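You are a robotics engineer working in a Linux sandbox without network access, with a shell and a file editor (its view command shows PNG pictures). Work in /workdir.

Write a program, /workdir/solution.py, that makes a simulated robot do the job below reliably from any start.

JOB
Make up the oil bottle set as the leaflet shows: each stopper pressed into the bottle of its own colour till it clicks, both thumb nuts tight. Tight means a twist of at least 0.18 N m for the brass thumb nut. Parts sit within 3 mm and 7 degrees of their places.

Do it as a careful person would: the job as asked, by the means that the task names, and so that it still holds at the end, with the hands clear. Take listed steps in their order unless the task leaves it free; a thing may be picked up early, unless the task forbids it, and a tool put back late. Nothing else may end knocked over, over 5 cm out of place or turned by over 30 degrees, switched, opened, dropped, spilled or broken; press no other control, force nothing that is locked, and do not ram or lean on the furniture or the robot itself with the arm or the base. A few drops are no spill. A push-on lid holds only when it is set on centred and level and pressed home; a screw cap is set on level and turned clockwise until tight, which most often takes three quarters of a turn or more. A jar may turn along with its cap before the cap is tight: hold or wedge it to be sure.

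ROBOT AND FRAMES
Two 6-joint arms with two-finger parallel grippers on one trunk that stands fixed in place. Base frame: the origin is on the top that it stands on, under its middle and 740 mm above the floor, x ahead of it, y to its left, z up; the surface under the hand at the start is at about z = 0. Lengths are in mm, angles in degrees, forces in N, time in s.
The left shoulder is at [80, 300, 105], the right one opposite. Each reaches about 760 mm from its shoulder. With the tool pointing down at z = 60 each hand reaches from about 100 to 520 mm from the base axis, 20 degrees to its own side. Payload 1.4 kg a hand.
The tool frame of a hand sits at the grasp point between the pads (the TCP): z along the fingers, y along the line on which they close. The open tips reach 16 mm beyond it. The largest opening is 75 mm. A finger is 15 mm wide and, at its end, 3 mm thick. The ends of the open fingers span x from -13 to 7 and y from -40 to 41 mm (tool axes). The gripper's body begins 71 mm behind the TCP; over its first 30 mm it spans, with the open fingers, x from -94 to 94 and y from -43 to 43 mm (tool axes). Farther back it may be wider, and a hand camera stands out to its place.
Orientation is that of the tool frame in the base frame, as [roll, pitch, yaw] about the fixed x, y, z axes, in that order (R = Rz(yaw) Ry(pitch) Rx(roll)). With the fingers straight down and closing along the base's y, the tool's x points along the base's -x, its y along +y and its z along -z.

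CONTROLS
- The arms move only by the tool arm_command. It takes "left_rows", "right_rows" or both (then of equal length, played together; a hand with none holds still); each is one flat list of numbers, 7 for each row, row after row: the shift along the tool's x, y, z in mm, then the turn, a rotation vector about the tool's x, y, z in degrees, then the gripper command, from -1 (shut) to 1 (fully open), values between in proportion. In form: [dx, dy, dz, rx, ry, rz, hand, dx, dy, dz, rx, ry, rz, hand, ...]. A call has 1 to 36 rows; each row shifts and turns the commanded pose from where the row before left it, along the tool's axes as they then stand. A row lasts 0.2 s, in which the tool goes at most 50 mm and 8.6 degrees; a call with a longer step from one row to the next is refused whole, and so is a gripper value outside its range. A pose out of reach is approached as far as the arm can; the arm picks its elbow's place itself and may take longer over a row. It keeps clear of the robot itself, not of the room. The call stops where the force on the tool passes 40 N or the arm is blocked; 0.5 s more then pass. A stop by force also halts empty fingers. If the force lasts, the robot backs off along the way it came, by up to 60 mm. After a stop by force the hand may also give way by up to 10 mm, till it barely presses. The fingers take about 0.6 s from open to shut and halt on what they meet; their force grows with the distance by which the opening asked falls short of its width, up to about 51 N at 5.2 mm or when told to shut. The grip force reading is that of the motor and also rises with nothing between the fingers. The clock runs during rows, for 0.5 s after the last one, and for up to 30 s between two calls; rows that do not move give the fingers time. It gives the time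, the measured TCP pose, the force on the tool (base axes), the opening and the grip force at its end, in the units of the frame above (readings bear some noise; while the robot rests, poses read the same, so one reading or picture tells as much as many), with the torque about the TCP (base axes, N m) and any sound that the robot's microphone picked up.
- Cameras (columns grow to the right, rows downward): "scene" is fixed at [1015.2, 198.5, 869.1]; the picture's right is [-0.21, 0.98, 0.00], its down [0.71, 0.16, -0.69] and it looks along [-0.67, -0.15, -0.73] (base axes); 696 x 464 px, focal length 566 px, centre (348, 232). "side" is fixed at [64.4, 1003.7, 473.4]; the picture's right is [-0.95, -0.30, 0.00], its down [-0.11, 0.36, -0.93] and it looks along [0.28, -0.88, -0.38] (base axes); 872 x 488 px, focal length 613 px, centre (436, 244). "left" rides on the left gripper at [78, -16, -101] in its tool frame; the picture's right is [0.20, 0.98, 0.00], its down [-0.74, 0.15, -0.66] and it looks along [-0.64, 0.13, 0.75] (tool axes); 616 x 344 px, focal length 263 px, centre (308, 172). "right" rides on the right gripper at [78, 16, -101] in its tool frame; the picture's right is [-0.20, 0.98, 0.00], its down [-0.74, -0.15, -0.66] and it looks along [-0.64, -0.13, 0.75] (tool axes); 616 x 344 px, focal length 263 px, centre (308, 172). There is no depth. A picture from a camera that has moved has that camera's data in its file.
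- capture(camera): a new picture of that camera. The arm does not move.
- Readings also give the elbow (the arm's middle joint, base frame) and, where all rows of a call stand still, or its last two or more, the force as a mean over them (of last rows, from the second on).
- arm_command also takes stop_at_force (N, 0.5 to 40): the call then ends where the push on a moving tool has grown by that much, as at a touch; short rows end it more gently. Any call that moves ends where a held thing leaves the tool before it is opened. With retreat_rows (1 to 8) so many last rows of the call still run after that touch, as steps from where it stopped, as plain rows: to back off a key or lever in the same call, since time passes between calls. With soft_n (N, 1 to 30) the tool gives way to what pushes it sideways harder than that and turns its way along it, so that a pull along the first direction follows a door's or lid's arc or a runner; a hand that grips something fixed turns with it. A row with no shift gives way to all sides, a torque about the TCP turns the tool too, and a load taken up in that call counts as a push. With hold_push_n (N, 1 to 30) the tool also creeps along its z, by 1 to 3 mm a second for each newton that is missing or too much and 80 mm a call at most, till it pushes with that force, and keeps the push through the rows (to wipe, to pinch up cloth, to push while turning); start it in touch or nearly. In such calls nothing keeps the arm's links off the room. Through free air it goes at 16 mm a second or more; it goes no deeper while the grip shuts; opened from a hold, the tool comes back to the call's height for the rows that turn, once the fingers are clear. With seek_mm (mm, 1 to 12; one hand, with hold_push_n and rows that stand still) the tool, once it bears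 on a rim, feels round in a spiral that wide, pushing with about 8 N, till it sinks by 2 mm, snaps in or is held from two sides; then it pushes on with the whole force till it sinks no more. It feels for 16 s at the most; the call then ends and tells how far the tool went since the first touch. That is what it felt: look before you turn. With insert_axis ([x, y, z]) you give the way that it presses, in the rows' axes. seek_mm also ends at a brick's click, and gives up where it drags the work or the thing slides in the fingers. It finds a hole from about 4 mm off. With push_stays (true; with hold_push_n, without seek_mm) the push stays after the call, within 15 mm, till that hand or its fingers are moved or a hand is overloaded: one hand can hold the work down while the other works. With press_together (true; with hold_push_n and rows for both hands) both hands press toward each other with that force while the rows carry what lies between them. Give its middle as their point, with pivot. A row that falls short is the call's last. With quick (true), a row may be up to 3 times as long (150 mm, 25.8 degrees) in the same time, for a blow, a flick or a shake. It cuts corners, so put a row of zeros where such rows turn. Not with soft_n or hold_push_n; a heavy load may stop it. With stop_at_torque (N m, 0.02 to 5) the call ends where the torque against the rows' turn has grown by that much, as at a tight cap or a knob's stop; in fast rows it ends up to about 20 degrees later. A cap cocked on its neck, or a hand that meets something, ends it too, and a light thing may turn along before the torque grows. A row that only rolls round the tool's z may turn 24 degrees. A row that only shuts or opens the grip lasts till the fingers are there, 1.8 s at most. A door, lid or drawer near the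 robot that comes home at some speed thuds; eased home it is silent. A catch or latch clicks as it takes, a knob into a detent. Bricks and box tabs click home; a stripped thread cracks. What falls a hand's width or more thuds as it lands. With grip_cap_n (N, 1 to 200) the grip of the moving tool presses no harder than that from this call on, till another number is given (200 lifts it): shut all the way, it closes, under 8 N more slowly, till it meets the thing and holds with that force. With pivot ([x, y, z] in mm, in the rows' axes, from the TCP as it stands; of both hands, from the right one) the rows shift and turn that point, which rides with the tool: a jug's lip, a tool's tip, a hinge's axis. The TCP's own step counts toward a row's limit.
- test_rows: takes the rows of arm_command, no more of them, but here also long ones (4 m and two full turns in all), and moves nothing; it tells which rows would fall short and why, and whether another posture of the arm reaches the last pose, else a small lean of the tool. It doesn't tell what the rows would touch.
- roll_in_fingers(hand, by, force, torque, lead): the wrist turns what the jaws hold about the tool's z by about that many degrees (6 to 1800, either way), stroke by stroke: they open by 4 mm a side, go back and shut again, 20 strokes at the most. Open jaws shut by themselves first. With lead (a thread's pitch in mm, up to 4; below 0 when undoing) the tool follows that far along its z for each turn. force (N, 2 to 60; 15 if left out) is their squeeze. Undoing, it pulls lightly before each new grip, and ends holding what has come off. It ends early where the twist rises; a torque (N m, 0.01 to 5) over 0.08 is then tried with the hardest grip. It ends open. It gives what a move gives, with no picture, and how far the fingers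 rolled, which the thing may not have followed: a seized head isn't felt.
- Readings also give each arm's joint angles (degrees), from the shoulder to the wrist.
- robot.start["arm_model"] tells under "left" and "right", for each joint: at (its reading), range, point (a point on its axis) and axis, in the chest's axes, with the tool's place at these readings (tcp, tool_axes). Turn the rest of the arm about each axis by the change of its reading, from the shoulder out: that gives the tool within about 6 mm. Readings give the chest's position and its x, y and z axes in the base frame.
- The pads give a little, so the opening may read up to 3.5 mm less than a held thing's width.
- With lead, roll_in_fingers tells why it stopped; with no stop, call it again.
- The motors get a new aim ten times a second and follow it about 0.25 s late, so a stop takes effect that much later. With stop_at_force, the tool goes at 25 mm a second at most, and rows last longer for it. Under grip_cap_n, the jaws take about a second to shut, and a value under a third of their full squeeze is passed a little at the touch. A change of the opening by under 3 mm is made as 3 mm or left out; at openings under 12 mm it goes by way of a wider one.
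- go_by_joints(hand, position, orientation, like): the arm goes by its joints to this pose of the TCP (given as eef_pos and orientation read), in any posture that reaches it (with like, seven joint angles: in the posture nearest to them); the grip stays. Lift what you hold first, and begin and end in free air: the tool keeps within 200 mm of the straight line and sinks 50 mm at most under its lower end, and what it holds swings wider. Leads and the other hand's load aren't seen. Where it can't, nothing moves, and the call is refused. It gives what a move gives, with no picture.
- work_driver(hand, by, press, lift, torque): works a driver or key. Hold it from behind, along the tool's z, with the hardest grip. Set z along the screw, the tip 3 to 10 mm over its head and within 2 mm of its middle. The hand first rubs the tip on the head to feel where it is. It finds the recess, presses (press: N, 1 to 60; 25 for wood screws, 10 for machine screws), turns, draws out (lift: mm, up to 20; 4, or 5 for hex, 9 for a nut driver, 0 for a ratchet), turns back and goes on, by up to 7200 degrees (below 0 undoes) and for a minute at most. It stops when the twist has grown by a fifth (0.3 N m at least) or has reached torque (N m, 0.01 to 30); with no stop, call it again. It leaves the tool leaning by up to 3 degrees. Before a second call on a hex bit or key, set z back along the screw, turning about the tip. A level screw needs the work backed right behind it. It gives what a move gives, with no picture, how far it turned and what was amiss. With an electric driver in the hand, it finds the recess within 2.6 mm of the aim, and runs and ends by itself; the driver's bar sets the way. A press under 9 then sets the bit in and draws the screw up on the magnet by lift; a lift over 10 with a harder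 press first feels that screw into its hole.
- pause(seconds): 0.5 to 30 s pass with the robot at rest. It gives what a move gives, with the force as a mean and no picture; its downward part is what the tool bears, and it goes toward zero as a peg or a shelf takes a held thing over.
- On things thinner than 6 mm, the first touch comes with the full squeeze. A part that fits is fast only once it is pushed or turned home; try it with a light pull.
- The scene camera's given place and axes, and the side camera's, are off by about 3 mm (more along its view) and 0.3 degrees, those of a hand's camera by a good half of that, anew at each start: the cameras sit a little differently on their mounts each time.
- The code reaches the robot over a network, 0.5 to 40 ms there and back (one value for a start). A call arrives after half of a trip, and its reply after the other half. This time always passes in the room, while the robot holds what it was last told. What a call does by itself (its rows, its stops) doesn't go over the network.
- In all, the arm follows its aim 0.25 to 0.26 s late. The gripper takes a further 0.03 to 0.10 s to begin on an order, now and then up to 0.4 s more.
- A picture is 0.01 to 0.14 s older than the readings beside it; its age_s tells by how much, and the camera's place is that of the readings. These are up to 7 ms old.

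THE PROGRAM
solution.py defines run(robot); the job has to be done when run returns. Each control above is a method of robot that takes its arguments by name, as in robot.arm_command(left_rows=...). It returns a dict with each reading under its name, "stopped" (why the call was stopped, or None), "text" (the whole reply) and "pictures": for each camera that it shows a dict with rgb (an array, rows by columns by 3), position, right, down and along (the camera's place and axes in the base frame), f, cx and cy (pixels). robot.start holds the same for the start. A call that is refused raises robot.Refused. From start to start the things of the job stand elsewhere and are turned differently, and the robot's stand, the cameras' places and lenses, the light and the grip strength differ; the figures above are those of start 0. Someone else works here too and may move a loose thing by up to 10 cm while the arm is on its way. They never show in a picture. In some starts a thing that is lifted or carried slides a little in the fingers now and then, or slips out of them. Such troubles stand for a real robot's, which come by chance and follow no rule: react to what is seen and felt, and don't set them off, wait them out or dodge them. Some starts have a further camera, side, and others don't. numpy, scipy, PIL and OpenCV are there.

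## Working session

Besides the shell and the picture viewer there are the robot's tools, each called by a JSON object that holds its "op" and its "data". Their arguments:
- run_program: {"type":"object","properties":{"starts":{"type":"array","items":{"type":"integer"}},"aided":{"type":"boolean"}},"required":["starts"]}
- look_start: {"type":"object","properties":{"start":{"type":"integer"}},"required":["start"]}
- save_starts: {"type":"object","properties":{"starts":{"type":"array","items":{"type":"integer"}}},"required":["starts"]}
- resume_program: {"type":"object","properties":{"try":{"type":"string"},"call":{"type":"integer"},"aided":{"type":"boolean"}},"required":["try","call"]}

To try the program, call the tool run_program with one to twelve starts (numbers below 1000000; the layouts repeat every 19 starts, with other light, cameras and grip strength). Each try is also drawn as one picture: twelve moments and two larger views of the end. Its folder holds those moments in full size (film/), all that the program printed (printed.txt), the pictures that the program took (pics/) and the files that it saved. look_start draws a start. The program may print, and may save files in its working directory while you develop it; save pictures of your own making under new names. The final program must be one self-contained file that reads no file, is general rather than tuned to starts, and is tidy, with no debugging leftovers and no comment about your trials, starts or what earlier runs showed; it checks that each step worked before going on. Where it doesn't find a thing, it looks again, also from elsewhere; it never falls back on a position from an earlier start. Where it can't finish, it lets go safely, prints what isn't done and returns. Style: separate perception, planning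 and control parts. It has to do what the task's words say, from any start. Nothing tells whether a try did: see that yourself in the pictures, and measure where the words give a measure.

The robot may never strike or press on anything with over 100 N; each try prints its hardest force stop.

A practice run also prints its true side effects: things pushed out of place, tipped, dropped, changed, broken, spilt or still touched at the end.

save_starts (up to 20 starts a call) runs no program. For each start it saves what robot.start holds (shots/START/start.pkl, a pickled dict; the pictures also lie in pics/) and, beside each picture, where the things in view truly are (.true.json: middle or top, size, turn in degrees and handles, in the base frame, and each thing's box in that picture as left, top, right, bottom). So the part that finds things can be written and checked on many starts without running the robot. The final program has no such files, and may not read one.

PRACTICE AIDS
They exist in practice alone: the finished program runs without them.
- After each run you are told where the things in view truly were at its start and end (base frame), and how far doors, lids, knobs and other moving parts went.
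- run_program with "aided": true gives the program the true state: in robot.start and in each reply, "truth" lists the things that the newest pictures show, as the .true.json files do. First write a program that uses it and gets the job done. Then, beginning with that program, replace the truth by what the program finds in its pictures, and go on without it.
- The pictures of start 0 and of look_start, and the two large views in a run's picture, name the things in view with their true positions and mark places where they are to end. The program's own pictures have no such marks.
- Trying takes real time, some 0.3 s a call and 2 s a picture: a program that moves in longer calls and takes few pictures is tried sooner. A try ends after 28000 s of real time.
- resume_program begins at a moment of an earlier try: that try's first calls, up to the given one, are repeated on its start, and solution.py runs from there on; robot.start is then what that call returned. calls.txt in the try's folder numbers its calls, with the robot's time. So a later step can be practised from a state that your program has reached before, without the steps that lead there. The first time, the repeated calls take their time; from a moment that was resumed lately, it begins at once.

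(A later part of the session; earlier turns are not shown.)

```bash
cd /workdir; cat src/f_world.py
```

```text
# ======================================================================
# Perception: finding and following the things
# ======================================================================
TABLE_LOW, TABLE_HIGH = np.array([-80, -760]), np.array([640, 760])
GROUND = np.mgrid[-60:661:20, -680:681:20, 8:9].reshape(3, -1).T
PADS = (0, 0, 6)
P = dict(held=0.0, all=0.0, order=0)
MAST = chain_of_balls((0, 0, 20), (0, 0, 700), 22, 32) + np.outer(np.arange(22) < 3, (0, 0, 0, 24))


class Thing(Node):
    """A thing on the table.  Its freedom is the covariance of the way that it can be nudged,
    its leeway how many times that a seat or the fingers allow.  Its fumbles are the arms that
    failed at it, each with the pose of its tool."""

    def __init__(self, belief, name):
        super().__init__(belief, None, np.eye(4), np.zeros((6, 6)))
        self.name, self.kind = name, KINDS[name]
        self.found = self.met = self.fell = False
        self.credit, self.leeway = 0.0, 0
        self.freedom, self.fumbles, self.bumps = np.zeros((6, 6)), [], 0

    def middle(self):
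        return carry(self.where(), self.kind.middle)

    def carriers(self):
        """The things that it rests on or in, from the lowest up."""
        return self.parent.carriers() + [self.parent] if isinstance(self.parent, Thing) else []

    def points(self):
        """Some points all over it, in the room."""
        return carry(self.where(), (3 * self.kind.bounds + self.kind.middle) / 4)

    def telling(self, covariance):
        """A covariance without the spin that doesn't show on a round thing."""
        shows = np.array([1, 1, self.kind.turns < 24, 1, 1, 1])
        return covariance * np.outer(shows, shows)

    def theories(self, nudges):
        """What may have become of it: by how many mm it was nudged, how it turned in its own axes
        (or None), and the covariance of that turn."""
        theories = [(nudge, None, 0) for nudge in nudges]
        if self.kind.turns == 4 and self.where()[2, 2] > 0.7 and not self.carriers() and nudges[-1]:
            theories += [(nudges[-1] / 2, turn(2, angle * RAD), spread((0, 0, 7), 0))
                         for angle in (15, -15, 30, -30, 45)]
        if self.kind.turns == 24 and isinstance(self.parent, Arm) and nudges[-1]:
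            pads = inverse(self.pose) @ shift(*PADS)
            theories += [(0.7, pads @ turn(1, angle * RAD) @ inverse(pads),
                          about(PADS, spread((0, 5, 0), (0.7, 0, 0.7)), self.pose))
                         for angle in (12, -12, 24, -24)]
        return theories

    def put(self, parent, pose, covariance, freedom, leeway=10):
        self.belief.reset(self, parent, pose, self.telling(covariance))
        self.found = self.met = True
        self.credit, self.freedom, self.leeway, self.bumps = 1.0, self.telling(freedom), leeway, 0


def level_spread(pose, degrees, millimetres):
    """A covariance in a pose's axes, from standard deviations along those of the room."""
    back = adjoint(frame(pose[:3, :3].T))
    return back @ spread(np.array(degrees), np.array(millimetres)) @ back.T


def sliding(pose, degrees=1.0, millimetres=1.0):
    return level_spread(pose, (0, 0, degrees), (millimetres, millimetres, 0))


def about(point, covariance, pose):
    """A covariance of steps about a point in the tool's axes, in the axes of a held thing."""
    change = adjoint(inverse(pose) @ shift(*point))
    return change @ covariance @ change.T


def on_ground(kind, places, near=None):
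    """Which places lie where a kind of thing may stand, or else near a place (x, y, radius)."""
    if near:
        return np.linalg.norm(places[..., :2] - near[:2], axis=-1) < near[2]
    far = TABLE_HIGH + (230 if kind is KINDS["leaflet"] else 0, 0)
    return ((places[..., :2] > TABLE_LOW) & (places[..., :2] < far)).all(-1)


class World:
    """The robot's picture of its table."""

    def __init__(self, robot):
        self.robot, self.belief = robot, Belief()
        self.arms = {name: Arm(self.belief, name, robot.start) for name in SIDES}
        self.cameras = {name: Camera(self.belief, data, self.arms.get(name))
                        for name, data in robot.start["pictures"].items()}
        names = ["caddy", "rack", "rest", "block", "leaflet", "pale divider", "dark divider", "handle",
                 *[colour + " bottle" for colour in COLOURS], *["collar"] * 4, *["nut"] * 2,
                 *[colour + " stopper" for colour in COLOURS]]
        self.things = [Thing(self.belief, name) for name in names]
        self.pictures_taken, self.pictures, self.blanks = 0, [], []
        self.coverage = np.zeros(len(GROUND))

    def __getitem__(self, name):
        return self.named(name)[0]

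    def named(self, name):
        return [thing for thing in self.things if thing.name == name]

    def known(self):
        return [thing for thing in self.things
                if thing.found and all(carrier.found for carrier in thing.carriers())]

    def riders(self, thing):
        return [other for other in self.things if other.found and thing in other.carriers()]

    def partner(self, arm):
        return next(other for other in self.arms.values() if other is not arm)

    def read(self, readings):
        for arm in self.arms.values():
            arm.read(readings)

    def fence(self):
        """The corners of the ground that the arms stay over: a little more than the things take
        up, as a wall may stand beside them."""
        places = np.array([(580, -300), (0, 0)] + [thing.middle()[:2] for thing in self.known()
                                                   if thing.name != "leaflet"])
        low, high = places.min(0), places.max(0)
        return ((-220, min(low[1] - 130, (low[1] + high[1]) / 2 - 590)),
                (high[0] + 70, max(high[1], 600) + 150))

    def robot_balls(self, arm, joints=None):
        middles, radii = arm_balls(arm.side, arm.bent(arm.joints if joints is None else joints),
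                                   hand_balls(arm.side, round(arm.opening)))
        return np.c_[middles, radii]

    def photograph(self, name):
        camera = self.cameras[name]
        picture = camera.develop(self.robot.capture(camera=name)["pictures"][name])
        balls = np.vstack([MAST] + [self.robot_balls(arm)[:LINK_COUNT - 4 if arm is camera.parent else None]
                                    for arm in self.arms.values()])
        picture.balls = np.c_[carry(inverse(camera.where()), balls[:, :3]), 0.85 * balls[:, 3]]
        self.pictures_taken += 1
        return picture

    def faces(self, name, thing, reach=np.inf):
        """Whether a thing lies within a camera's picture, and no farther off than so much."""
        camera = self.cameras[name]
        points = carry(inverse(camera.where()), thing.points())
        return Lens(camera.data, []).shows(points).any() and np.linalg.norm(points.mean(0)) < reach

    def scenery(self, picture, but=()):
        """The kinds of the known things and their poses in a picture's axes."""
        back = inverse(picture.camera.where())
        return [(thing.kind, back @ thing.where()) for thing in self.known() if thing not in but]

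    def register(self, picture):
        """Brings a poorly known camera pose near the truth by all known things at once."""
        pose, covariance = self.belief.expect(None, picture.camera)
        if np.trace(covariance[:3, :3]) < (0.9 * RAD) ** 2:
            return
        seen = self.scenery(picture)
        whole = Contour(picture, KINDS["nut"].shape, shift(z=-100))
        for thing, (kind, place) in zip(self.known(), seen):
            others = [other for other in seen if other[1] is not place]
            whole.absorb(Contour(picture, kind.shape, place, others, int(kind.size / 2)), place)
        if len(whole) > 80:
            found, score = search(whole, np.eye(4), covariance, 3000)
            fit = Fit(whole, found, np.eye(4), covariance, (5, 4, 3))
            if score > 0.35:
                step = step_between(fit.pose, np.eye(4))
                rough = fit.information / 30
                self.belief.observe(None, picture.camera, nudged(pose, step), rough)

    def contour(self, picture, thing, pose):
        """What a picture should show of a thing at a pose in the camera's axes."""
        riders, change = self.riders(thing), pose @ inverse(thing.where())
        others = [(rider.kind, change @ rider.where()) for rider in riders]
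        return Contour(picture, thing.kind.shape, pose, others + self.scenery(picture, [thing, *riders]))

    def view_of(self, picture, thing):
        """A thing's contour where it is expected, or None if the picture shows too little of it."""
        contour = self.contour(picture, thing, self.belief.between(picture.camera, thing)[0])
        if len(contour) < 20:
            return None
        close = np.linalg.norm(carry(contour.pose, contour.points), axis=1).min() < 170
        return contour if contour.share > 0.12 or close and thing.name == "caddy" else None

    def measure(self, contour, thing, nudge):
        """Fits a thing to a picture and takes that in.  Gives the fit, or None if it is poor."""
        picture = contour.picture
        pose, covariance = self.belief.expect(picture.camera, thing)
        if not contour.suits(pose):
            contour = self.contour(picture, thing, pose)
        if len(contour) >= 20:
            start = search(contour, pose, covariance, 1200 + int(60 * nudge))[0]
            if not contour.suits(start):
                contour = self.contour(picture, thing, start)
        if len(contour) < 20:
            return None
        fit = Fit(contour, start, pose, covariance)
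        if fit.merit() < 0.5 or fit.length < 9 + nudge or fit.painted() < 0.15:
            return None
        held = thing.parent is not None and thing.parent is picture.camera.parent
        self.belief.observe(picture.camera, thing, *fit.measurement(P['held'] if held else P['all']))
        return fit

    def follow(self, pictures, thing, nudges=(0, 3)):
        """Fits a known thing to pictures of one moment, if need be allowing that it was nudged by
        some mm.  For each picture it gives the fit, False where the thing doesn't show as it
        should, or None without a good view."""
        views = [view for view in (self.view_of(picture, thing) for picture in pictures) if view]
        verdicts = dict.fromkeys(pictures)
        if P['order'] and isinstance(thing.parent, Arm):
            views.sort(key=lambda view: (view.picture.is_far_from(thing), view.picture.camera.parent is thing.parent))
        if not views:
            return verdicts
        share, weights = max(view.share for view in views), np.sqrt([view.length() for view in views])
        weights /= weights.sum()
        leeway = np.inf if thing.parent is None else thing.leeway
        if thing.parent and all(view.picture.is_far_from(thing) for view in views):
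            leeway = 0
        nudges = sorted({min(nudge, leeway, np.inf if share > 0.12 else 2) for nudge in nudges})
        inertia = 0.12 * weights.max() ** 2 * bool(thing.parent or share < 0.3)
        faith = 0.3 if thing.bumps > 1 else 1
        best = before = self.belief.snapshot()
        merit, found = 0.5, [None] * len(views)
        for nudge, change, looseness in thing.theories(nudges):
            cost = faith * (0.06 * np.log1p(nudge) + 0.05 * (change is not None) + inertia * bool(nudge))
            if merit + cost > 0.9 or merit > 0.9 - faith * (0.12 + inertia):
                continue
            if change is not None:
                self.belief.recast(thing, change)
            self.belief.loosen(thing, thing.freedom * (nudge ** 2 + 0.003) + looseness)
            fits = [self.measure(view, thing, nudge) for view in views]
            worth = weights @ [fit.merit() if fit else 0.35 for fit in fits] - cost
            if any(fits) and (worth > merit or not cost):
                best, merit, found = self.belief.snapshot(), max(worth, merit), fits
            self.belief.restore(before)
        self.belief.restore(best)
        for view, fit in zip(views, found):
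            verdicts[view.picture] = fit or (False if view.share > 0.45 else None)
        return verdicts

    def steady(self, picture, but, count):
        """Steadies a camera's pose by some large things that stand in its picture."""
        self.register(picture)
        back, sizes = inverse(picture.camera.where()), {}
        for thing in self.known():
            points = carry(back @ thing.where(), (thing.kind.bounds + thing.kind.middle) / 2)
            if thing not in but and thing.parent is None and thing.name != "leaflet":
                sizes[thing] = picture.shows(points).mean() * thing.kind.size / np.linalg.norm(points[0])
        marks = [thing for thing in sorted(sizes, key=sizes.get, reverse=True) if sizes[thing] > 0.1]
        fits = [self.follow([picture], thing, (0,))[picture] for thing in marks[:count]]
        if False in fits and not any(fits):
            self.reorient(picture, marks[:3], 2)

    def reorient(self, picture, things, needed):
        """Fits things that don't show as they should, allowing that a hand's camera lies farther
        off than was thought.  Gives the first one's fit, or False if too few of them fit well."""
        arm, before = picture.camera.parent, self.belief.snapshot()
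        if arm and len(things) >= needed:
            self.belief.loosen(arm, 0.15 * arm.prior)
            self.register(picture)
            fits = [self.follow([picture], thing, (0,))[picture] for thing in things]
            say("reorient", arm.name, [(thing.name, fit and round(fit.matched, 2)) for thing, fit in zip(things, fits)])
            if sum(bool(fit) and fit.matched > 0.72 for fit in fits) >= needed:
                return fits[0]
            self.belief.restore(before)
        return False

    def look(self, names, *focus, extras=2, nudges=(0, 3)):
        """Takes pictures with these cameras and follows some things in them.  Gives for each thing
        its best fit, False if it is missing, or None if no camera has a good view of it."""
        self.pictures, verdicts = [self.photograph(name) for name in names], {}
        for picture in self.pictures:
            self.steady(picture, focus, extras)
        for thing in focus:
            base = verdicts.get((thing.carriers() or [None])[0], dict.fromkeys(self.pictures, True))
            verdicts[thing] = self.follow(
                [picture for picture, fit in base.items()
                 if fit or fit is None and not picture.is_far_from(thing)], thing, nudges)
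            for picture, fit in verdicts[thing].items():
                if fit is False and thing.parent is None and any(verdicts[thing].values()):
                    verdicts[thing][picture] = self.reorient(picture, [thing], 1)
        self.verdicts = verdicts
        return [max(fits.values(), key=lambda fit: fit.matched if fit else -(fit is None), default=None)
                for fits in verdicts.values()]

    def guesses(self, picture, kind, shape, rest, near):
        """Poses, in the room, at which a kind of thing roughly matches a picture; best first."""
        camera, (mark, paint) = picture.camera.where(), kind.mark
        blur = 2 if kind.size < 100 else 4
        pixels = np.argwhere(picture.blurred(paint, blur)[::blur + 1, ::blur + 1].T > 0.2) * (blur + 1)
        rays = picture.rays(pixels) @ camera[:3, :3].T
        mark = carry(rest, mark)
        places = camera[:3, 3] + rays * (mark[2] - camera[2, 3]) / np.minimum(rays[:, 2:], -1e-3)
        keep = on_ground(kind, places, near)
        back, others = inverse(camera), self.scenery(picture)
        keep[keep] = picture.shows(carry(back, places[keep]))
        keep[keep] = unhidden(carry(back, places[keep]), others)
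        places, tiles = places[keep], pixels[keep] // (24 * blur) @ (1, 100)
        yaws = np.arange(0, kind.period(rest), 30 if blur == 2 else 12) * RAD
        if kind is KINDS["leaflet"]:
            yaws = np.arange(-126, -50, 6) * RAD
        found = []
        for tile in np.unique(tiles):
            best = (0.15, None)
            for yaw in yaws:
                poses = moved(turn(2, yaw) @ moved(rest, -mark), places[tiles == tile])
                contour = Contour(picture, shape, back @ poses[len(poses) // 2], most=50)
                if contour.share > 0.3:
                    scores = contour.scores(back @ poses, blur) * contour.share ** 0.3
                    best = max(best, (scores.max(), poses[scores.argmax()]), key=lambda item: item[0])
            if best[1] is not None:
                found.append(best)
        return [pose for _, pose in sorted(found, key=lambda item: -item[0])]

    def find(self, picture, name, near=None):
        """Looks over a picture, or near a place (x, y, radius), for the missing things of a name."""
        missing, kind = [thing for thing in self.named(name) if not thing.found], KINDS[name]
        if not missing:
            return
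        camera, doubt = self.belief.expect(None, picture.camera)
        shape, fits = kind.shape if missing[0].met else kind.loaded, []
        riders = [(rider.kind, inverse(missing[0].where()) @ rider.where())
                  for rider in self.riders(missing[0])]
        upset = any(thing.fell or thing.met and not near for thing in missing)
        for rest, odds in zip(kind.rests if upset else kind.rests[:1], (1, 0.92)):
            for guess in self.guesses(picture, kind, shape, rest, near)[:len(missing) + 3]:
                pose = inverse(camera) @ guess
                back = adjoint(inverse(pose))
                wide = sliding(guess, 10 if kind.size < 100 else 5, 6) + back @ doubt @ back.T
                start = search(Contour(picture, shape, pose), pose, wide)[0]
                others = self.scenery(picture) + [(rider, start @ place) for rider, place in riders]
                contour = Contour(picture, shape, start, others)
                if len(contour) > 20 and contour.share > (0.2 if riders else 0.35):
                    fit = Fit(contour, start, pose, wide)
                    score = contour.scores(fit.pose[None], 1)[0]
                    if fit.matched > 0.6 and fit.painted() > 0.35 and score > 0.5 and fit.length > 10:
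                        fits.append((odds * score * contour.share ** 0.3, guess, fit))
        for _, guess, fit in sorted(fits, key=lambda item: -item[0]):
            place = camera @ fit.pose
            refuted = fit.pose[2, 3] > 400 and any(
                blank == name and np.linalg.norm(place[:2, 3] - at[:2]) < 18 for blank, at in self.blanks)
            if (missing and not refuted and self.is_vacant(kind, place)
                    and (near or on_ground(kind, place[:3, 3]))):
                missing.sort(key=lambda thing: np.linalg.norm(thing.middle() - place[:3, 3]))
                self.admit(missing.pop(0), guess, picture, fit)

    def is_vacant(self, kind, pose):
        points = carry(pose, np.vstack([kind.middles, (kind.bounds + kind.middle) / 2]))
        return all(thing.kind.distance(carry(inverse(thing.where()), points)).min() > -1
                   for thing in self.known()) and np.hypot(*pose[:2, 3]) > 60

    def admit(self, thing, guess, picture, fit):
        """Takes a thing that was found, and what it carries, into the filter."""
        tipped, before, met = guess[2, 2] < 0.99, thing.where(), thing.met
        doubt = level_spread(guess, 0.5 if tipped else 0.05, 0.3 if tipped else 0.05)
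        thing.put(None, guess, sliding(guess, 30, 50) + doubt, sliding(guess, 50 / thing.kind.size))
        self.belief.observe(picture.camera, thing, *fit.measurement())
        if met and thing.kind.turns == 2 and dot(before[:3, 0], thing.pose[:3, 0]) < 0:
            self.belief.recast(thing, turn(2, np.pi))
        for name, at in () if met else thing.kind.carries:
            self[name].put(thing, shift(*at), spread((1.5, 0.1, 0.4), (0.8, 0.6, 0.2)),
                           spread((1, 0.1, 0.3), (1, 0.5, 0.1)))

    def lose(self, thing):
        """Notes that a thing isn't where it was taken to be; it stays an obstacle on the table."""
        thing.found, thing.fell = False, thing.fell or thing.parent is not None
        self.belief.hand_over(thing, None)
        if thing.fell:
            thing.pose = moved(thing.pose, -UP * carry(thing.pose, thing.kind.bounds)[:, 2].min())
        self.coverage *= ramp(np.linalg.norm(GROUND - thing.middle(), axis=1), 120, 400)

    def note_grasp(self, arm, thing, hold):
        """Notes that the fingers centre a thing and turn it square to them as they shut."""
        before, thing.fell = self.belief.between(arm, thing)[0], False
        spins = thing.kind.turns > 2 and abs(hold[2, 1]) < 0.5
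        if spins:
            hold = turn(2, yaw_of(inverse(before) @ inverse(hold))) @ hold
        step = step_between(np.eye(4), before @ hold) * (0, 1, 0, 1, 0, 1)
        pose = nudged(np.eye(4), step) @ inverse(hold)
        doubt = about(PADS, spread((0.8, 2, 0.8), (1.2, 0.5, 1.2)), pose)
        freedom = spread((0.2, 1, 0.2), (0.25, 0.1, 0.25))
        for way in arm.where()[2, :3], pose[:3, 2]:
            freedom[3:, 3:] += 0.3 * np.outer(*[way * (1, 0, 1)] * 2)
        thing.put(arm, pose, doubt + spread((0, 0, 3 * spins), 0), about(PADS, freedom, pose))

    def note_touch(self, arm):
        """Allows for what gives way when an arm bears down on something."""
        arm.strain(1.5)

    def note_bump(self, thing, seat):
        """Allows for what may shift when a held thing bears on the rim of a seat."""
        thing.bumps += 1
        self.belief.loosen(thing, thing.freedom * 0.5)
        self.belief.loosen(seat.support, seat.support.freedom * 0.1)

    def note_inside(self, thing, seat):
        """Notes that a held thing is within its play of a seat, sideways."""
        pose = self.belief.between(seat.support, thing)[0]
        pose[:2, 3], thing.bumps = seat.pose[:2, 3], 0
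        self.belief.observe(seat.support, thing, pose,
                            level_spread(pose, 0, (1, 1, 0)) / (0.3 + 0.7 * seat.play) ** 2)

    def note_release(self, thing, seat, spin):
        """Notes that a thing lies in a seat, turned so about its own z."""
        pose = seat.pose @ spin
        loose = sliding(pose, 60 * seat.play / thing.kind.size, seat.play)
        tipping = level_spread(pose, (0.3, 0.3, 0), (0.3, 0.3, 0.6))
        if seat.support is None:
            self.belief.hand_over(thing, None)
            change = step_between(pose, thing.pose)
            turned = np.arctan2(dot(change[:3], pose[2, :3]), 1)
            pose = frame(turn(2, turned)[:3, :3] @ pose[:3, :3], (*thing.pose[:2, 3], pose[2, 3]))
            thing.put(None, pose, loose + tipping * 0.1, sliding(pose, 50 / thing.kind.size))
        elif seat.support.name == "rack":
            thing.put(seat.support, pose, spread(2, 2), spread(0.7, 0.7))
        else:
            thing.put(seat.support, pose, loose + tipping * 0.2, loose, 1)

    def note_turn(self, nut, seat, angle):
        """Notes that a nut was turned down its thread."""
        left = nut.pose[2, 3] - seat.pose[2, 3] + THREAD_LENGTH
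        nut.pose = nut.pose @ shift(z=-np.clip(left, 0, THREAD_PITCH * angle / (2 * np.pi)))
        self.belief.loosen(nut, spread(0, (0, 0, 0.3)))

    def judge(self, thing, fit):
        """Keeps count of how often a thing was seen and missed, and gives it up if need be."""
        if fit is not None:
            thing.credit = min(thing.credit + 1, 3) if fit else thing.credit - 1.2
        if thing.credit < 0:
            self.lose(thing)

    def recheck(self, name, thing, extras=2):
        """Looks at a thing on the table from near, and afresh round it if it doesn't show as it
        should.  Tells whether it is found; None without a good view."""
        fit = self.look([name], thing, extras=extras, nudges=(0, 3, 10))[0]
        if fit is None or fit and fit.matched > 0.75 and not thing.fell:
            return fit and True
        thing.found = False
        self.find(self.pictures[0], thing.name, (*thing.middle()[:2], 25 if fit else 140))
        if not thing.found and not fit:
            self.blanks.append((thing.name, thing.where()[:3, 3]))
            self.lose(thing)
        thing.found |= bool(fit)
        return thing.found

    def inspect(self, name):
        """Takes a picture, checks all known things in it and looks for the missing ones."""
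        self.look([name], extras=3)
        picture, fits = self.pictures[0], {}
        for thing in self.known():
            if all(fits.get(carrier) for carrier in thing.carriers()[:1]):
                nudges = (0, 3, 12, 45) if thing.kind.size > 150 else (0, 3)
                fits[thing] = self.follow([picture], thing, nudges)[picture]
                if thing.parent is None:
                    self.judge(thing, fits[thing])
        for thing in {thing.name: thing for thing in self.things}.values():
            if thing.met or thing.name not in ("pale divider", "dark divider", "handle"):
                self.find(picture, thing.name)
        seen = carry(inverse(picture.camera.where()), GROUND)
        sharpness = np.minimum(picture.focal / np.linalg.norm(seen, axis=1), 1) ** 2
        self.coverage += sharpness * (picture.shows(seen) & unhidden(seen, self.scenery(picture)))
        return picture

    def unseen_place(self):
        """The middle of the part of the table where missing things most likely lie."""
        likely = np.exp(-((np.abs(GROUND[:, :2] - (340, 0)) / (330, 600)) ** 4).sum(1))
        for thing in self.things:
            if thing.met and not thing.found:
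                likely += 8 * np.exp(-(np.linalg.norm((GROUND - thing.middle())[:, :2], axis=1) / 90) ** 2)
        for thing in self.known():
            likely *= thing.kind.distance(carry(inverse(thing.where()), GROUND)) > 4
        likely *= np.exp(-4 * self.coverage) * (np.hypot(GROUND[:, 0], GROUND[:, 1]) > 60)
        nearness = np.exp(-(cdist(GROUND, GROUND) / 90) ** 2)
        weights = likely * nearness[(nearness @ likely).argmax()]
        return GROUND[np.argsort(-weights)[:14]]

    def label_votes(self, picture):
        """Above zero if the picture shows the caddy's label along its -y, below zero if along +y."""
        caddy, votes = self["caddy"], 0.0
        pose = self.belief.between(picture.camera, caddy)[0]
        others = self.scenery(picture, [caddy])
        for side in (-1, 1):
            redness = []
            for xs in ((-15, -9, -3, 3, 9, 15), (-46, -40, -34, 34, 40, 46)):
                points = carry(pose, [(x, 68.5 * side, z) for x in xs for z in (23, 26, 29)])
                facing = dot(unit(points), pose[:3, 1] * side) < -0.2
                points = points[facing & picture.shows(points) & unhidden(points, others)]
                if len(points) > 5:
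                    tones = sample(picture.tones(), picture.project(points)[None])[0]
                    redness.append(np.median(tones[:, 1] + 0.5 * tones[:, 2]))
            if len(redness) == 2:
                votes -= side * np.clip((redness[0] - redness[1] - 0.2) / 0.15, -1, 1)
        return votes
```

```bash
cd /workdir; cat src/g_quest.py
```

```text
# ======================================================================
# Planning: grasps and seats
# ======================================================================
POINTING_DOWN = frame(np.diag([-1.0, 1.0, -1.0]))


def holding(point, tilt, depth, spin=0):
    """The tool's pose in a thing's axes, when a point of the thing lies so deep between the pads.
    It is spun about the thing's z and tilted about the line on which the fingers close (above
    zero lifts the camera's side)."""
    return (shift(*point) @ turn(2, spin * RAD) @ POINTING_DOWN @ turn(1, tilt * RAD)
            @ shift(1, 0, -depth))


class Grasps:
    """The ways to hold a kind of thing.

    spare: the gap on each side of it while the fingers are open.
    lift: how far the hand goes straight up from it."""

    def __init__(self, kind, width, spare, lift, depth, points, spins, tilts, cost):
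        self.kind, self.spare, self.lift = kind, spare, lift
        self.turns = turn(2, np.arange(kind.turns) * 2 * np.pi / kind.turns)
        self.tools, self.costs, self.widths = np.zeros((0, 4, 4)), np.zeros(0), np.zeros(0)
        body = hand_balls(1, width + 2 * spare)
        for point, spin, tilt in itertools.product(points, spins, tilts):
            tool = holding(point, tilt, depth, spin)
            if (kind.distance(carry(tool, body[:, :3])) - body[:, 3]).min() > min(spare - 1, 4):
                self.add(tool, cost(point, tilt), width)

    def add(self, tool, cost, width):
        self.tools = np.concatenate([self.tools, tool[None]])
        self.costs, self.widths = np.r_[self.costs, cost], np.r_[self.widths, width]


@functools.cache
def grasps_of(name):
    kind, sort = KINDS[name], name.split()[-1]
    tilts = range(-50, 31, 5)

    def upright(point, tilt):
        return (tilt / 35) ** 2 + (min(tilt + 15, 0) / 16) ** 2

    if sort == "divider":
        points = [(x, 0, 50) for x in (-48, -44, -40, -36, -20, 20, 36, 40, 44, 48)]
        grasps = Grasps(kind, 2 * kind.halves[0, 1], 8, 26, 6, points, [0], tilts[2:],
                        lambda point, tilt: (tilt / 30) ** 2 + (point[0] / 35) ** 2)
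        for x, spin, tilt in itertools.product((-22, 22), (0, 180), (-40, -30, 0, 20, 30, 35)):
            edgeways = holding((x, -28, 6 * abs(np.sin(tilt * RAD))), tilt, 13, spin)
            grasps.add(inverse(kind.rests[0]) @ edgeways, (tilt / 35) ** 2, 56)
        return grasps
    if sort == "bottle":
        grasps = Grasps(kind, 23.6, 8, 34, 2, [(0, 0, 114)], range(0, 90, 15), tilts[::2], upright)
        for tilt in (-90, -70, -60, -50, -40, 45, 55, 90):
            grasps.add(holding((0, 0, 60), tilt, 3), 8, 49.6)
        return grasps
    if sort == "collar":
        return Grasps(kind, 39.8, 6, 24, 8, [(0, 0, 7.5)], [0], [-100, -85, -70, -60, *tilts], upright)
    if sort == "nut":
        return Grasps(kind, 25, 7, 24, 8, [(0, 0, 11)], [0], [-100, -85, -70, -60, *tilts],
                      lambda point, tilt: (tilt / 50) ** 2)
    if sort == "handle":
        points = [(x, 0, 7) for x in (-30, 0, 30)]
        return Grasps(kind, 22, 7, 24, 7, points, [0], range(-50, 41, 5),
                      lambda point, tilt: (tilt / 50) ** 2 + (point[0] / 40) ** 2)
    if sort == "stopper":
        grasps = Grasps(kind, 26.2, 7, 34, 6, [(0, 0, 8)], [0], range(-150, 151, 6),
                        lambda point, tilt: min(((tilt + 20) / 50) ** 2, 3))
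        for end in (-1, 1):
            grasps.add(shift(z=1) @ turn(0, end * np.pi / 2) @ shift(1, 0, -7), 5, 34)
        return grasps
    points = [(x, y, 34) for x in (-45, -24, 24, 45) for y in (-62.5, 62.5)]
    return Grasps(kind, 11, 8, 34, 2, points, [0], tilts,
                  lambda point, tilt: (tilt / 40) ** 2 + (point[0] / 30) ** 2)


def way_up(tools):
    """The most upright way along which open fingers leave a thing without brushing it."""
    return unit(UP - tools[..., :3, 1] * tools[..., 2:3, 1])


def stand_costs(space, tools, lift, least=1):
    """How awkward it is to bring the tool down to these poses from so high above, and up again."""
    costs = np.full(tools.shape[:-2], np.inf)
    open_to = (tools[..., 2, 2] < -0.15) & (np.abs(tools[..., 2, 1]) < 0.6)
    tools, heights = tools[open_to], np.linspace(0, lift, int(lift / 25) + 2)
    joints = space.arm.joints_to(np.array([moved(tools, height * UP) for height in heights]
                                          + [moved(tools, min(lift, 36) * way_up(tools))]))
    room = joint_room(joints).min(0)
    clearance = np.where(room > (0.9 + 0.3 * least) * RAD, FAR, -99.0)
    for level in joints:
        left = clearance > least
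        clearance[left] = np.minimum(clearance[left], space.clearance(level[left]))
    costs[open_to] = np.where(clearance > least, 12 * np.exp(-clearance.clip(-9) / 5)
                              + 12 * np.exp(-room.clip(0) / (2.5 * RAD)) + 14 * tools[:, 2, 1] ** 2, np.inf)
    return costs


def jamming(arm, kind, holds, starts, ends):
    """A cost where a tall thing, held so, would hit the arm's links between two tool poses."""
    if kind.size < 250:
        return 0
    joints = np.linspace(*np.broadcast_arrays(arm.joints_to(starts), arm.joints_to(ends)), 30)
    joints = np.nan_to_num(joints)
    middles, radii = arm_balls(arm.side, joints, np.zeros((0, 4)))
    gaps = kind.distance(carry(holds @ inverse(tool_pose(arm.side, joints)), middles)) - radii
    return 40 * (gaps.min((0, -1)) < 2)


def cramped(arm, tools):
    """Whether an arm lacks the room for the command that presses down hard at these poses."""
    joints = np.nan_to_num(arm.joints_to(tools))
    joints -= giving_way(arm.side, joints, 25 * UP)
    return (joint_room(joints) < 0) | (room_to_itself(arm.side, joints, 26) < 12)


class Seat:
    """Where a thing of some name belongs: a pose in its support's axes, or on the table.

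    gates: the heights over that pose at which it has to find its way into something.
    play: how far it may be off sideways there.
    early: how far above that pose the fingers have to let it go.
    beside: other things that help to see where it is."""

    def __init__(self, name, support, pose, gates=(), play=3.0, early=0, beside=()):
        self.name, self.support, self.pose, self.beside = name, support, pose, beside
        self.gates, self.play, self.early = gates, play, early
        self.lift = max(gates, default=20) + 5
        self.holder, self.fast, self.turned = None, False, 0.0

    def is_pressed(self):
        return bool(self.support) and self.name.endswith("stopper")

    def is_filled(self):
        return bool(self.holder and self.holder.found and self.holder.parent is self.support)

    def is_done(self):
        return self.is_filled() and (self.fast or not (self.is_pressed() or self.name == "nut"))

    def place(self, layout=None):
        """The seated thing's pose in the room."""
        if self.support is None:
            return self.pose
        return (layout[self.support] if layout else self.support.where()) @ self.pose

    def lowest(self, layout=None):
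        return moved(self.place(layout), self.early * UP)


CELLS = {"black": (29.5, 30), "green": (-29.5, 30), "blue": (29.5, -30), "white": (-29.5, -30)}


def seats_of(world):
    """The seats in the order of the leaflet; the caddy's label faces along its -y."""
    caddy, bottles = world["caddy"], [world[colour + " bottle"] for colour in COLOURS]
    return [Seat("pale divider", caddy, shift(z=9), [36], 0.4, 14),
            Seat("dark divider", caddy, shift(z=9) @ turn(2, np.pi / 2), [56, 36, 28], 0.6),
            *[Seat(colour + " bottle", caddy, shift(*CELLS[colour], 9), [54, 34], 1.5)
              for colour in COLOURS],
            *[Seat("collar", bottle, shift(z=91.5), [36.5], 1.2, 6) for bottle in bottles],
            *[Seat(colour + " stopper", bottle, shift(z=128), [16], 1.2)
              for colour, bottle in zip(COLOURS, bottles)],
            Seat("handle", caddy, shift(z=184.2), [25], 0.8),
            *[Seat("nut", caddy, shift(x, 0, 203), [6.2], 0.4, 0, [world["handle"]]) for x in STUDS]]


# ======================================================================
# Planning: which arm takes what where
# ======================================================================
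Move = collections.namedtuple("Move", "cost arm thing hold width spare seat")
NO_MOVE = Move(np.inf, *[None] * 6)
NARROW = 3.5
DETOUR = 9.0
OUT_OF_THE_WAY = shift(z=-999)


def cheapest(moves):
    return min(moves, key=lambda move: move.cost, default=NO_MOVE)


def wariness(thing, arm, tools):
    """A cost for tool poses like those in which an arm has failed at a thing."""
    return sum(2 + 7 * np.exp(((tools[..., :3, :3] * tool[:3, :3]).sum((-1, -2)) - 3) / 0.15)
               for fumbler, tool in thing.fumbles if fumbler is arm)


def is_loose(thing):
    """Whether a thing is one of the parts that may stand anywhere on the table."""
    return thing.name.split()[-1] in ("bottle", "collar", "nut", "stopper")


class Planner:
    """Plans on a layout: the things' poses, as they are or as they might be."""

    def __init__(self, world, layout=None, reserved=()):
        self.world, self.arms, self.reserved = world, list(world.arms.values()), list(reserved)
        self.layout = layout or {thing: thing.where() for thing in world.things if thing.met}

    def after(self, thing, pose):
        return Planner(self.world, {**self.layout, thing: pose}, self.reserved)

    def obstacles(self, but=None):
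        return [(thing.kind, pose) for thing, pose in self.layout.items()
                if thing is not but and but not in thing.carriers()]

    def space(self, arm, opening, but=None, laden=False, postures=()):
        """An arm's room among all things but one, which is in its hand if it is laden."""
        load = (but.kind, but.pose) if laden and but else None
        return Space(self.world, arm, self.obstacles(but), opening, load, postures)

    def stands(self, arm, thing, pose, lift, spare, usable=True, least=1):
        """For each way to hold a thing at a pose: the least cost, and the tool in its axes."""
        grasps = grasps_of(thing.name)
        holds = grasps.turns[None] @ grasps.tools[:, None]
        costs = np.full(holds.shape[:2], np.inf)
        for width in set(grasps.widths[usable & (grasps.widths > 0)]):
            chosen = usable & (grasps.widths == width)
            space = self.space(arm, width + 2 * spare, thing).around(thing.kind, pose)
            costs[chosen] = stand_costs(space, pose @ holds[chosen], lift, least)
        return costs.min(1), holds[np.arange(len(holds)), costs.argmin(1)]

    def picks(self, arm, thing):
        """The costs, holds and spare openings for picking a thing up, narrow in a tight place.
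        A lying bottle is best not taken by its neck, about which it would swing."""
        grasps, pose = grasps_of(thing.name), self.layout[thing]
        costs, holds = self.stands(arm, thing, pose, grasps.lift, grasps.spare)
        tight, others = self.stands(arm, thing, pose, grasps.lift, NARROW, costs > 8, -1.5)
        narrow = tight + 4 < costs
        holds = np.where(narrow[:, None, None], others, holds)
        costs = np.minimum(tight + 4, costs) + grasps.costs + wariness(thing, arm, pose @ holds)
        if thing.name.endswith("bottle") and pose[2, 2] < 0.5:
            costs += 25 * (grasps.widths < 30)
        return costs, holds, np.where(narrow, NARROW, grasps.spare)

    def settings(self, arm, thing, seat, usable=True, starts=None):
        """The cost of seating a thing, for each way to hold it, coming from these tool poses."""
        pose = seat.lowest(self.layout)
        costs, holds = self.stands(arm, thing, pose, seat.lift - seat.early, NARROW, usable)
        if starts is not None:
            costs[usable] += jamming(arm, thing.kind, holds[usable], starts[usable], pose @ holds[usable])
        return costs + 6 * cramped(arm, pose @ holds) if seat.is_pressed() else costs

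    def direct(self, thing, seat, picks=None):
        """The best move by which one arm takes a thing to a seat."""
        moves = []
        for arm in self.arms:
            costs, holds, spares = picks[arm] if picks else self.picks(arm, thing)
            costs = costs + self.settings(arm, thing, seat, np.isfinite(costs),
                                          self.layout[thing] @ holds)
            best = costs.argmin()
            moves.append(Move(costs[best], arm, thing, holds[best],
                              grasps_of(thing.name).widths[best], spares[best], seat))
        return cheapest(moves)

    def slots(self, divider):
        """Seats for a divider in its slot of the rack: as it came, or standing on its end."""
        slot, on_end = shift(*dict(KINDS["rack"].carries)[divider.name]), shift(-28) @ lying(61.5)
        poses = [shift(x) @ turn(2, yaw) @ on_end for x in (-25, 25) for yaw in (0, np.pi)]
        return [Seat(divider.name, self.world["rack"], slot @ pose, [14], 0.6)
                for pose in [np.eye(4), *poses]]

    def spots(self, thing, rest, centre=(300, 0), count=10):
        """Free seats on the table for a thing that rests so, well apart, those near a place first."""
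        places = np.mgrid[130:481:20, -440:441:20, 12:13].reshape(3, -1).T
        room = np.min([kind.distance(carry(inverse(pose), places))
                       for kind, pose in self.obstacles(thing) + self.reserved], 0)
        room -= np.linalg.norm(carry(rest, thing.kind.bounds)[:, :2], axis=1).max()
        feet = cdist(places[:, :2], [(60, 300), (60, -300), (-60, 0)]).min(1)
        costs = np.linalg.norm(places[:, :2] - centre, axis=1) / 60 + 14 * np.exp(-room / 22)
        costs[(room < 12) | (feet < 190)] = np.inf
        poses = turn(2, np.arange(0, thing.kind.period(rest), 30) * RAD) @ rest
        seats = []
        while len(seats) < count * len(poses) and np.isfinite(costs.min()):
            place = places[costs.argmin()]
            costs += 4 * ramp(np.linalg.norm(places - place, axis=1), 110, 0) + 9 * (places == place).all(1)
            seats += [Seat(thing.name, None, shift(*place[:2]) @ pose) for pose in poses]
        return seats

    def stages(self, thing, **where):
        """Seats at which a thing may stop on its way."""
        if thing.name.endswith("divider"):
            return self.slots(thing)
        return self.spots(thing, thing.kind.rests[0], **where)

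    def onward(self, thing, seats, further=lambda seat: 0):
        """A function that tells the cost of taking a thing from a stage to the best of some seats,
        and further from there."""
        grasps, tolls = grasps_of(thing.name), [further(seat) for seat in seats]
        ends = {arm: np.min([self.settings(arm, thing, seat) + toll for seat, toll in zip(seats, tolls)], 0)
                for arm in self.arms}

        def cost(stage):
            return min((end + grasps.costs + self.stands(arm, thing, stage.place(), grasps.lift,
                                                         grasps.spare, np.isfinite(end))[0]).min()
                       for arm, end in ends.items())
        return cost

    def relay(self, thing, stages, onward=lambda stage: 0):
        """The best move that sets a thing down at one of some stages, and its cost from there on."""
        picks, best = {arm: self.picks(arm, thing) for arm in self.arms}, NO_MOVE
        least = min(costs.min() for costs, _, _ in picks.values())
        for k, stage in enumerate(stages if np.isfinite(least) else ()):
            if k > 0.3 * len(stages) and best.cost < least + DETOUR + 13:
                break
            move = self.direct(thing, stage, picks)
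            cost = move.cost + DETOUR + 3 * k / len(stages)
            if cost < best.cost:
                best = cheapest([best, move._replace(cost=cost + onward(stage))])
        return best

    def turn_round(self, thing, seat):
        """The best move that lays a fallen thing down as it lies, but so that it can be stood up."""
        first = self.onward(thing, [seat])
        onward = self.onward(thing, [seat, *self.stages(thing, count=2)],
                             lambda stage: 0 if stage is seat else DETOUR + first(stage))
        return self.relay(thing, self.spots(thing, thing.kind.rests[-1]), onward)

    def next_move(self, things, seat):
        """The best move that brings one of some things to a seat, or nearer to it.  A divider that
        lies flat can only be taken by its edges, and has to go back into the rack first."""
        if seat.name.endswith("divider") and abs(self.layout[things[0]][2, 1]) > 0.5:
            seat = self.slots(things[0])[0]
        best = cheapest([self.direct(thing, seat) for thing in things])
        if best.cost > DETOUR + 5:
            best = cheapest([best] + [self.relay(thing, self.stages(thing), self.onward(thing, [seat]))
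                                      for thing in things])
        if not np.isfinite(best.cost):
            best = cheapest([self.turn_round(thing, seat) for thing in things])
        return best

    def setting(self, arm, thing, seat, least=-3):
        """The cost of seating a thing as it is held, and the best turn about its own z."""
        turns = grasps_of(thing.name).turns
        space = self.space(arm, arm.opening + 2 * NARROW, thing).around(thing.kind, seat.lowest())
        tools = seat.lowest() @ turns @ inverse(thing.pose)
        costs = stand_costs(space, tools, seat.lift - seat.early, least)
        costs += jamming(arm, thing.kind, inverse(thing.pose), arm.where(), tools)
        return costs.min(), turns[costs.argmin()]

    def regrip(self, thing):
        """The best move that takes hold of a thing where it is."""
        moves = []
        for arm in self.arms:
            costs, holds, spares = self.picks(arm, thing)
            costs += 6 * cramped(arm, self.layout[thing] @ holds)
            best = costs.argmin()
            moves.append(Move(costs[best], arm, thing, holds[best],
                              grasps_of(thing.name).widths[best], spares[best], None))
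        return cheapest(moves)

    def swing(self, nut):
        """The move that takes hold of a nut on its stud for the longest clockwise stroke,
        and the angle of that stroke."""
        angles, best = np.arange(72) * 5 * RAD, (NO_MOVE, 0)
        for arm, tilt in itertools.product(self.arms, (-25, -30, -35, -40, -45)):
            holds = turn(2, -angles) @ holding((0, 0, 11.5), tilt, 9)
            space, tools = self.space(arm, 37, nut), self.layout[nut] @ holds
            costs = stand_costs(space, moved(tools, -2 * UP), 6, 2)
            for start in np.flatnonzero(np.isfinite(stand_costs(space, tools, 24))):
                count = np.argmin(np.roll(np.isfinite(costs), -start))
                cost = np.roll(costs, -start)[:count].sum() / max(count, 1) / 3 + 200 / (count + 0.1)
                cost += wariness(nut, arm, tools[start])
                if count > 3 and cost < best[0].cost:
                    best = Move(cost, arm, nut, holds[start], 25, 6, None), angles[count - 1]
        return best

    def resting_place(self, arm, thing, seat=None):
        """A stage for a held thing, from where it can go on to its seat; or None."""
        onward = self.onward(thing, [seat]) if seat else lambda stage: 0
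        others = [self.spots(thing, rest, count=3) for rest in thing.kind.rests]
        for stages in [self.stages(thing, centre=(300, 60 * arm.side)), *others]:
            costs = [self.setting(arm, thing, stage, 1)[0] for stage in stages]
            costs = [cost + min(onward(stage), 50) if np.isfinite(cost) else cost
                     for cost, stage in zip(costs, stages)]
            if np.isfinite(min(costs, default=np.inf)):
                return stages[np.argmin(costs)]
        return None

    def clearing(self, thing, stand):
        """The best move that takes a thing out of the way of the caddy's new stand."""
        planner = Planner(self.world, self.layout, [(KINDS["caddy"], stand.pose)])
        side = np.sign(thing.middle()[1] - stand.pose[1, 3])
        return planner.relay(thing, planner.stages(thing, centre=(300, 170 * side)))

    def outlook(self, seats, cleared=(), limit=np.inf):
        """How awkward it will be to fill these seats, once some things have been cleared away."""
        planner, total = self, 0.0
        spare = [thing for thing in self.layout if self.world["caddy"] not in thing.carriers()]
        for thing in cleared:
            planner = planner.after(thing, OUT_OF_THE_WAY)
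        for seat in seats:
            thing = next((thing for thing in spare if thing.name == seat.name), None)
            if thing and total < limit:
                spare.remove(thing)
                grasps = grasps_of(seat.name)
                picks = [grasps.costs if thing in cleared else planner.picks(arm, thing)[0]
                         for arm in self.arms]
                relayed = grasps.costs + np.min(picks) + DETOUR * (1 if is_loose(thing) else 4)
                if "stopper" in seat.name:
                    relayed[np.abs(grasps.tools[:, 2, 2]) > np.cos(40 * RAD)] = np.inf
                total += min(90, *[(planner.settings(arm, thing, seat) + np.minimum(costs, relayed)).min()
                                   for arm, costs in zip(self.arms, picks)])
                planner = planner.after(thing, seat.place(planner.layout))
        return total

    def in_the_way(self, pose, margin):
        """The things that would be closer than a margin to the caddy at this pose."""
        ground = carry(pose, np.mgrid[-94:95:23.5, -68:69:17, 6:7].reshape(3, -1).T)
        return [thing for thing, place in self.layout.items() if thing.name != "caddy"
                and thing.kind.distance(carry(inverse(place), ground)).min() < margin]

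    def caddy_stands(self, count):
        """Poses for the caddy that promise to suit both arms, and what has to make way there."""
        x, y, yaw = np.mgrid[210:421:20, -200:181:20, 0:180:10].reshape(3, -1)
        costs = 0
        for arm in self.arms:
            askew = np.abs(wrapped(yaw - np.arctan2(y - 300 * arm.side, x - 60) / RAD, 180))
            far = np.hypot(x - 60, y - 300 * arm.side)
            costs += np.minimum((np.maximum(far - 340, 0) / 35) ** 2 + (np.minimum(far - 270, 0) / 25) ** 2
                                + ((askew - 45) / 14) ** 2, 16)
        backs = inverse(frame(None, np.c_[x, y, 0 * x]) @ turn(2, yaw * RAD))
        for thing, pose in self.layout.items():
            if thing.name not in ("caddy", "leaflet") and not thing.carriers():
                points = carry(backs, carry(pose, thing.kind.balls[:, :3]))[..., :2]
                gap = np.linalg.norm(np.maximum(np.abs(points) - (94, 68), 0), axis=-1)
                gap = (gap - thing.kind.balls[:, 3]).min(1)
                costs += ramp(gap, 45, 15) * 4 if is_loose(thing) else ramp(gap, 60, 15) * 4 + 99 * (gap < 15)
        for _ in range(count):
            best = costs.argmin()
            costs += 5 * ramp(np.hypot(np.hypot(x - x[best], y - y[best]),
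                                       3 * wrapped(yaw - yaw[best], 180)), 90, 0)
            pose = inverse(backs[best])
            yield pose, self.in_the_way(pose, 16)

    def better_stand(self, seats):
        """A seat on the table to which the caddy should be moved first; None if it stands well."""
        caddy = self.world["caddy"]
        best, least = None, self.outlook(seats) - DETOUR
        picks = {arm: self.picks(arm, caddy) for arm in self.arms}
        for pose, blockers in self.caddy_stands(14):
            cleared = Planner(self.world, {**self.layout, **dict.fromkeys(blockers, OUT_OF_THE_WAY)})
            total = cleared.direct(caddy, Seat("caddy", None, pose), picks).cost + DETOUR * len(blockers)
            if total < least and all(is_loose(thing) for thing in blockers):
                if np.cos(yaw_of(pose) - yaw_of(self.layout[caddy])) < 0:
                    pose = pose @ turn(2, np.pi)
                total += self.after(caddy, pose).outlook(seats, blockers, least - total)
                if total < least:
                    best, least = Seat("caddy", None, pose), total
        return best

    def best_view(self, space, points, joints, costs, balls=np.zeros((0, 4))):
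        """Of joint angles with their costs, those from which the hand's camera sees the most of
        some points, past the things and some balls; None if none has room."""
        best = np.argsort(costs)[:600]
        best = best[space.clearance(joints[best]) > 32][:40]
        camera = self.world.cameras[space.arm.name]
        lens = camera.lens(space.opening)
        others = [(kind, inverse(back)) for kind, back, _ in space.obstacles
                  if np.median(kind.distance(carry(back, points))) > 2]
        held = [(space.load[0], inverse(camera.pose) @ space.load[1])] if space.load else []
        for k in best:
            back = inverse(space.arm.tool_at(joints[k]) @ camera.pose)
            shown, lens.balls = carry(back, points), np.c_[carry(back, balls[:, :3]), 0.85 * balls[:, 3]]
            things = held + [(kind, back @ pose) for kind, pose in others]
            costs[k] += 6 * (1 - np.mean(lens.shows(shown) & unhidden(shown, things)))
        return joints[best[costs[best].argmin()]] if len(best) else None

    def viewpoint(self, space, points, near, distance, lowest=0, shunned=np.zeros(3)):
        """Joint angles not far from `near` at which the hand's camera sees these points well, and
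        not along a shunned line."""
        random = np.random.default_rng(self.world.pictures_taken)
        joints = near + random.normal(size=(6000, 6)) / JOINT_WEIGHTS * random.uniform(0, 0.5, (6000, 1))
        joints = joints[joint_room(joints) > 2 * RAD]
        tools = space.arm.tool_at(joints)
        eyes = tools @ self.world.cameras[space.arm.name].pose
        seen = carry(inverse(eyes), points.mean(0))
        costs = (2 * joint_distance(joints, near) + 9 * (tools[:, 2, 3] < lowest)
                 + 4 * (unit(eyes[:, :3, 3] - points.mean(0)) @ shunned) ** 2
                 + 2 * np.abs(np.log(np.linalg.norm(seen, axis=1) / distance))
                 + 3 * np.linalg.norm((unit(seen) - unit((0, -0.1, 1))) * (0.6, 1, 1), axis=1))
        if space.most_lean:
            costs += 9 * (space.lean(joints) > space.most_lean - 3 * RAD)
        return self.best_view(space, points, joints, costs)

    def vantage(self, arm, points, postures):
        """Joint angles at which an idle hand's camera sees, from another side, the points at which
        the other hand works in these postures."""
        random, count = np.random.default_rng(self.world.pictures_taken), 60000
        camera, other, target = self.world.cameras[arm.name], self.world.partner(arm), points.mean(0)
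        distance = random.uniform(170, 400, count)
        seen = unit(random.uniform((-0.85, -0.45, 1), (0.85, 0.25, 1), (count, 3))) * distance[:, None]
        axes = Rotation.random(count, random).as_matrix()
        eyes = frame(axes, target - np.einsum("nij,nj->ni", axes, seen))
        tools = eyes @ inverse(camera.pose)
        keep = (tools[:, 2, 3] > 130) & (np.linalg.norm(tools[:, :3, 3] - target, axis=1) > 130)
        keep[keep] = joint_room(joints_for(arm.side, tools[keep])) > 0
        joints, sights = arm.joints_to(tools[keep]), unit(eyes[keep, :3, 3] - target)
        rival = other.tool_at(postures[0]) @ self.world.cameras[other.name].pose
        costs = (5 * np.log(distance[keep]) + 3 * (sights @ unit(rival[:3, 3] - target)) ** 2
                 + 0.3 * np.nan_to_num(joint_distance(joints, parking(arm.side)))
                 + 9 * (joint_room(joints) < 3 * RAD))
        return self.best_view(self.space(arm, 75, postures=postures), points, joints, costs,
                              self.world.robot_balls(other, postures[0]))
```

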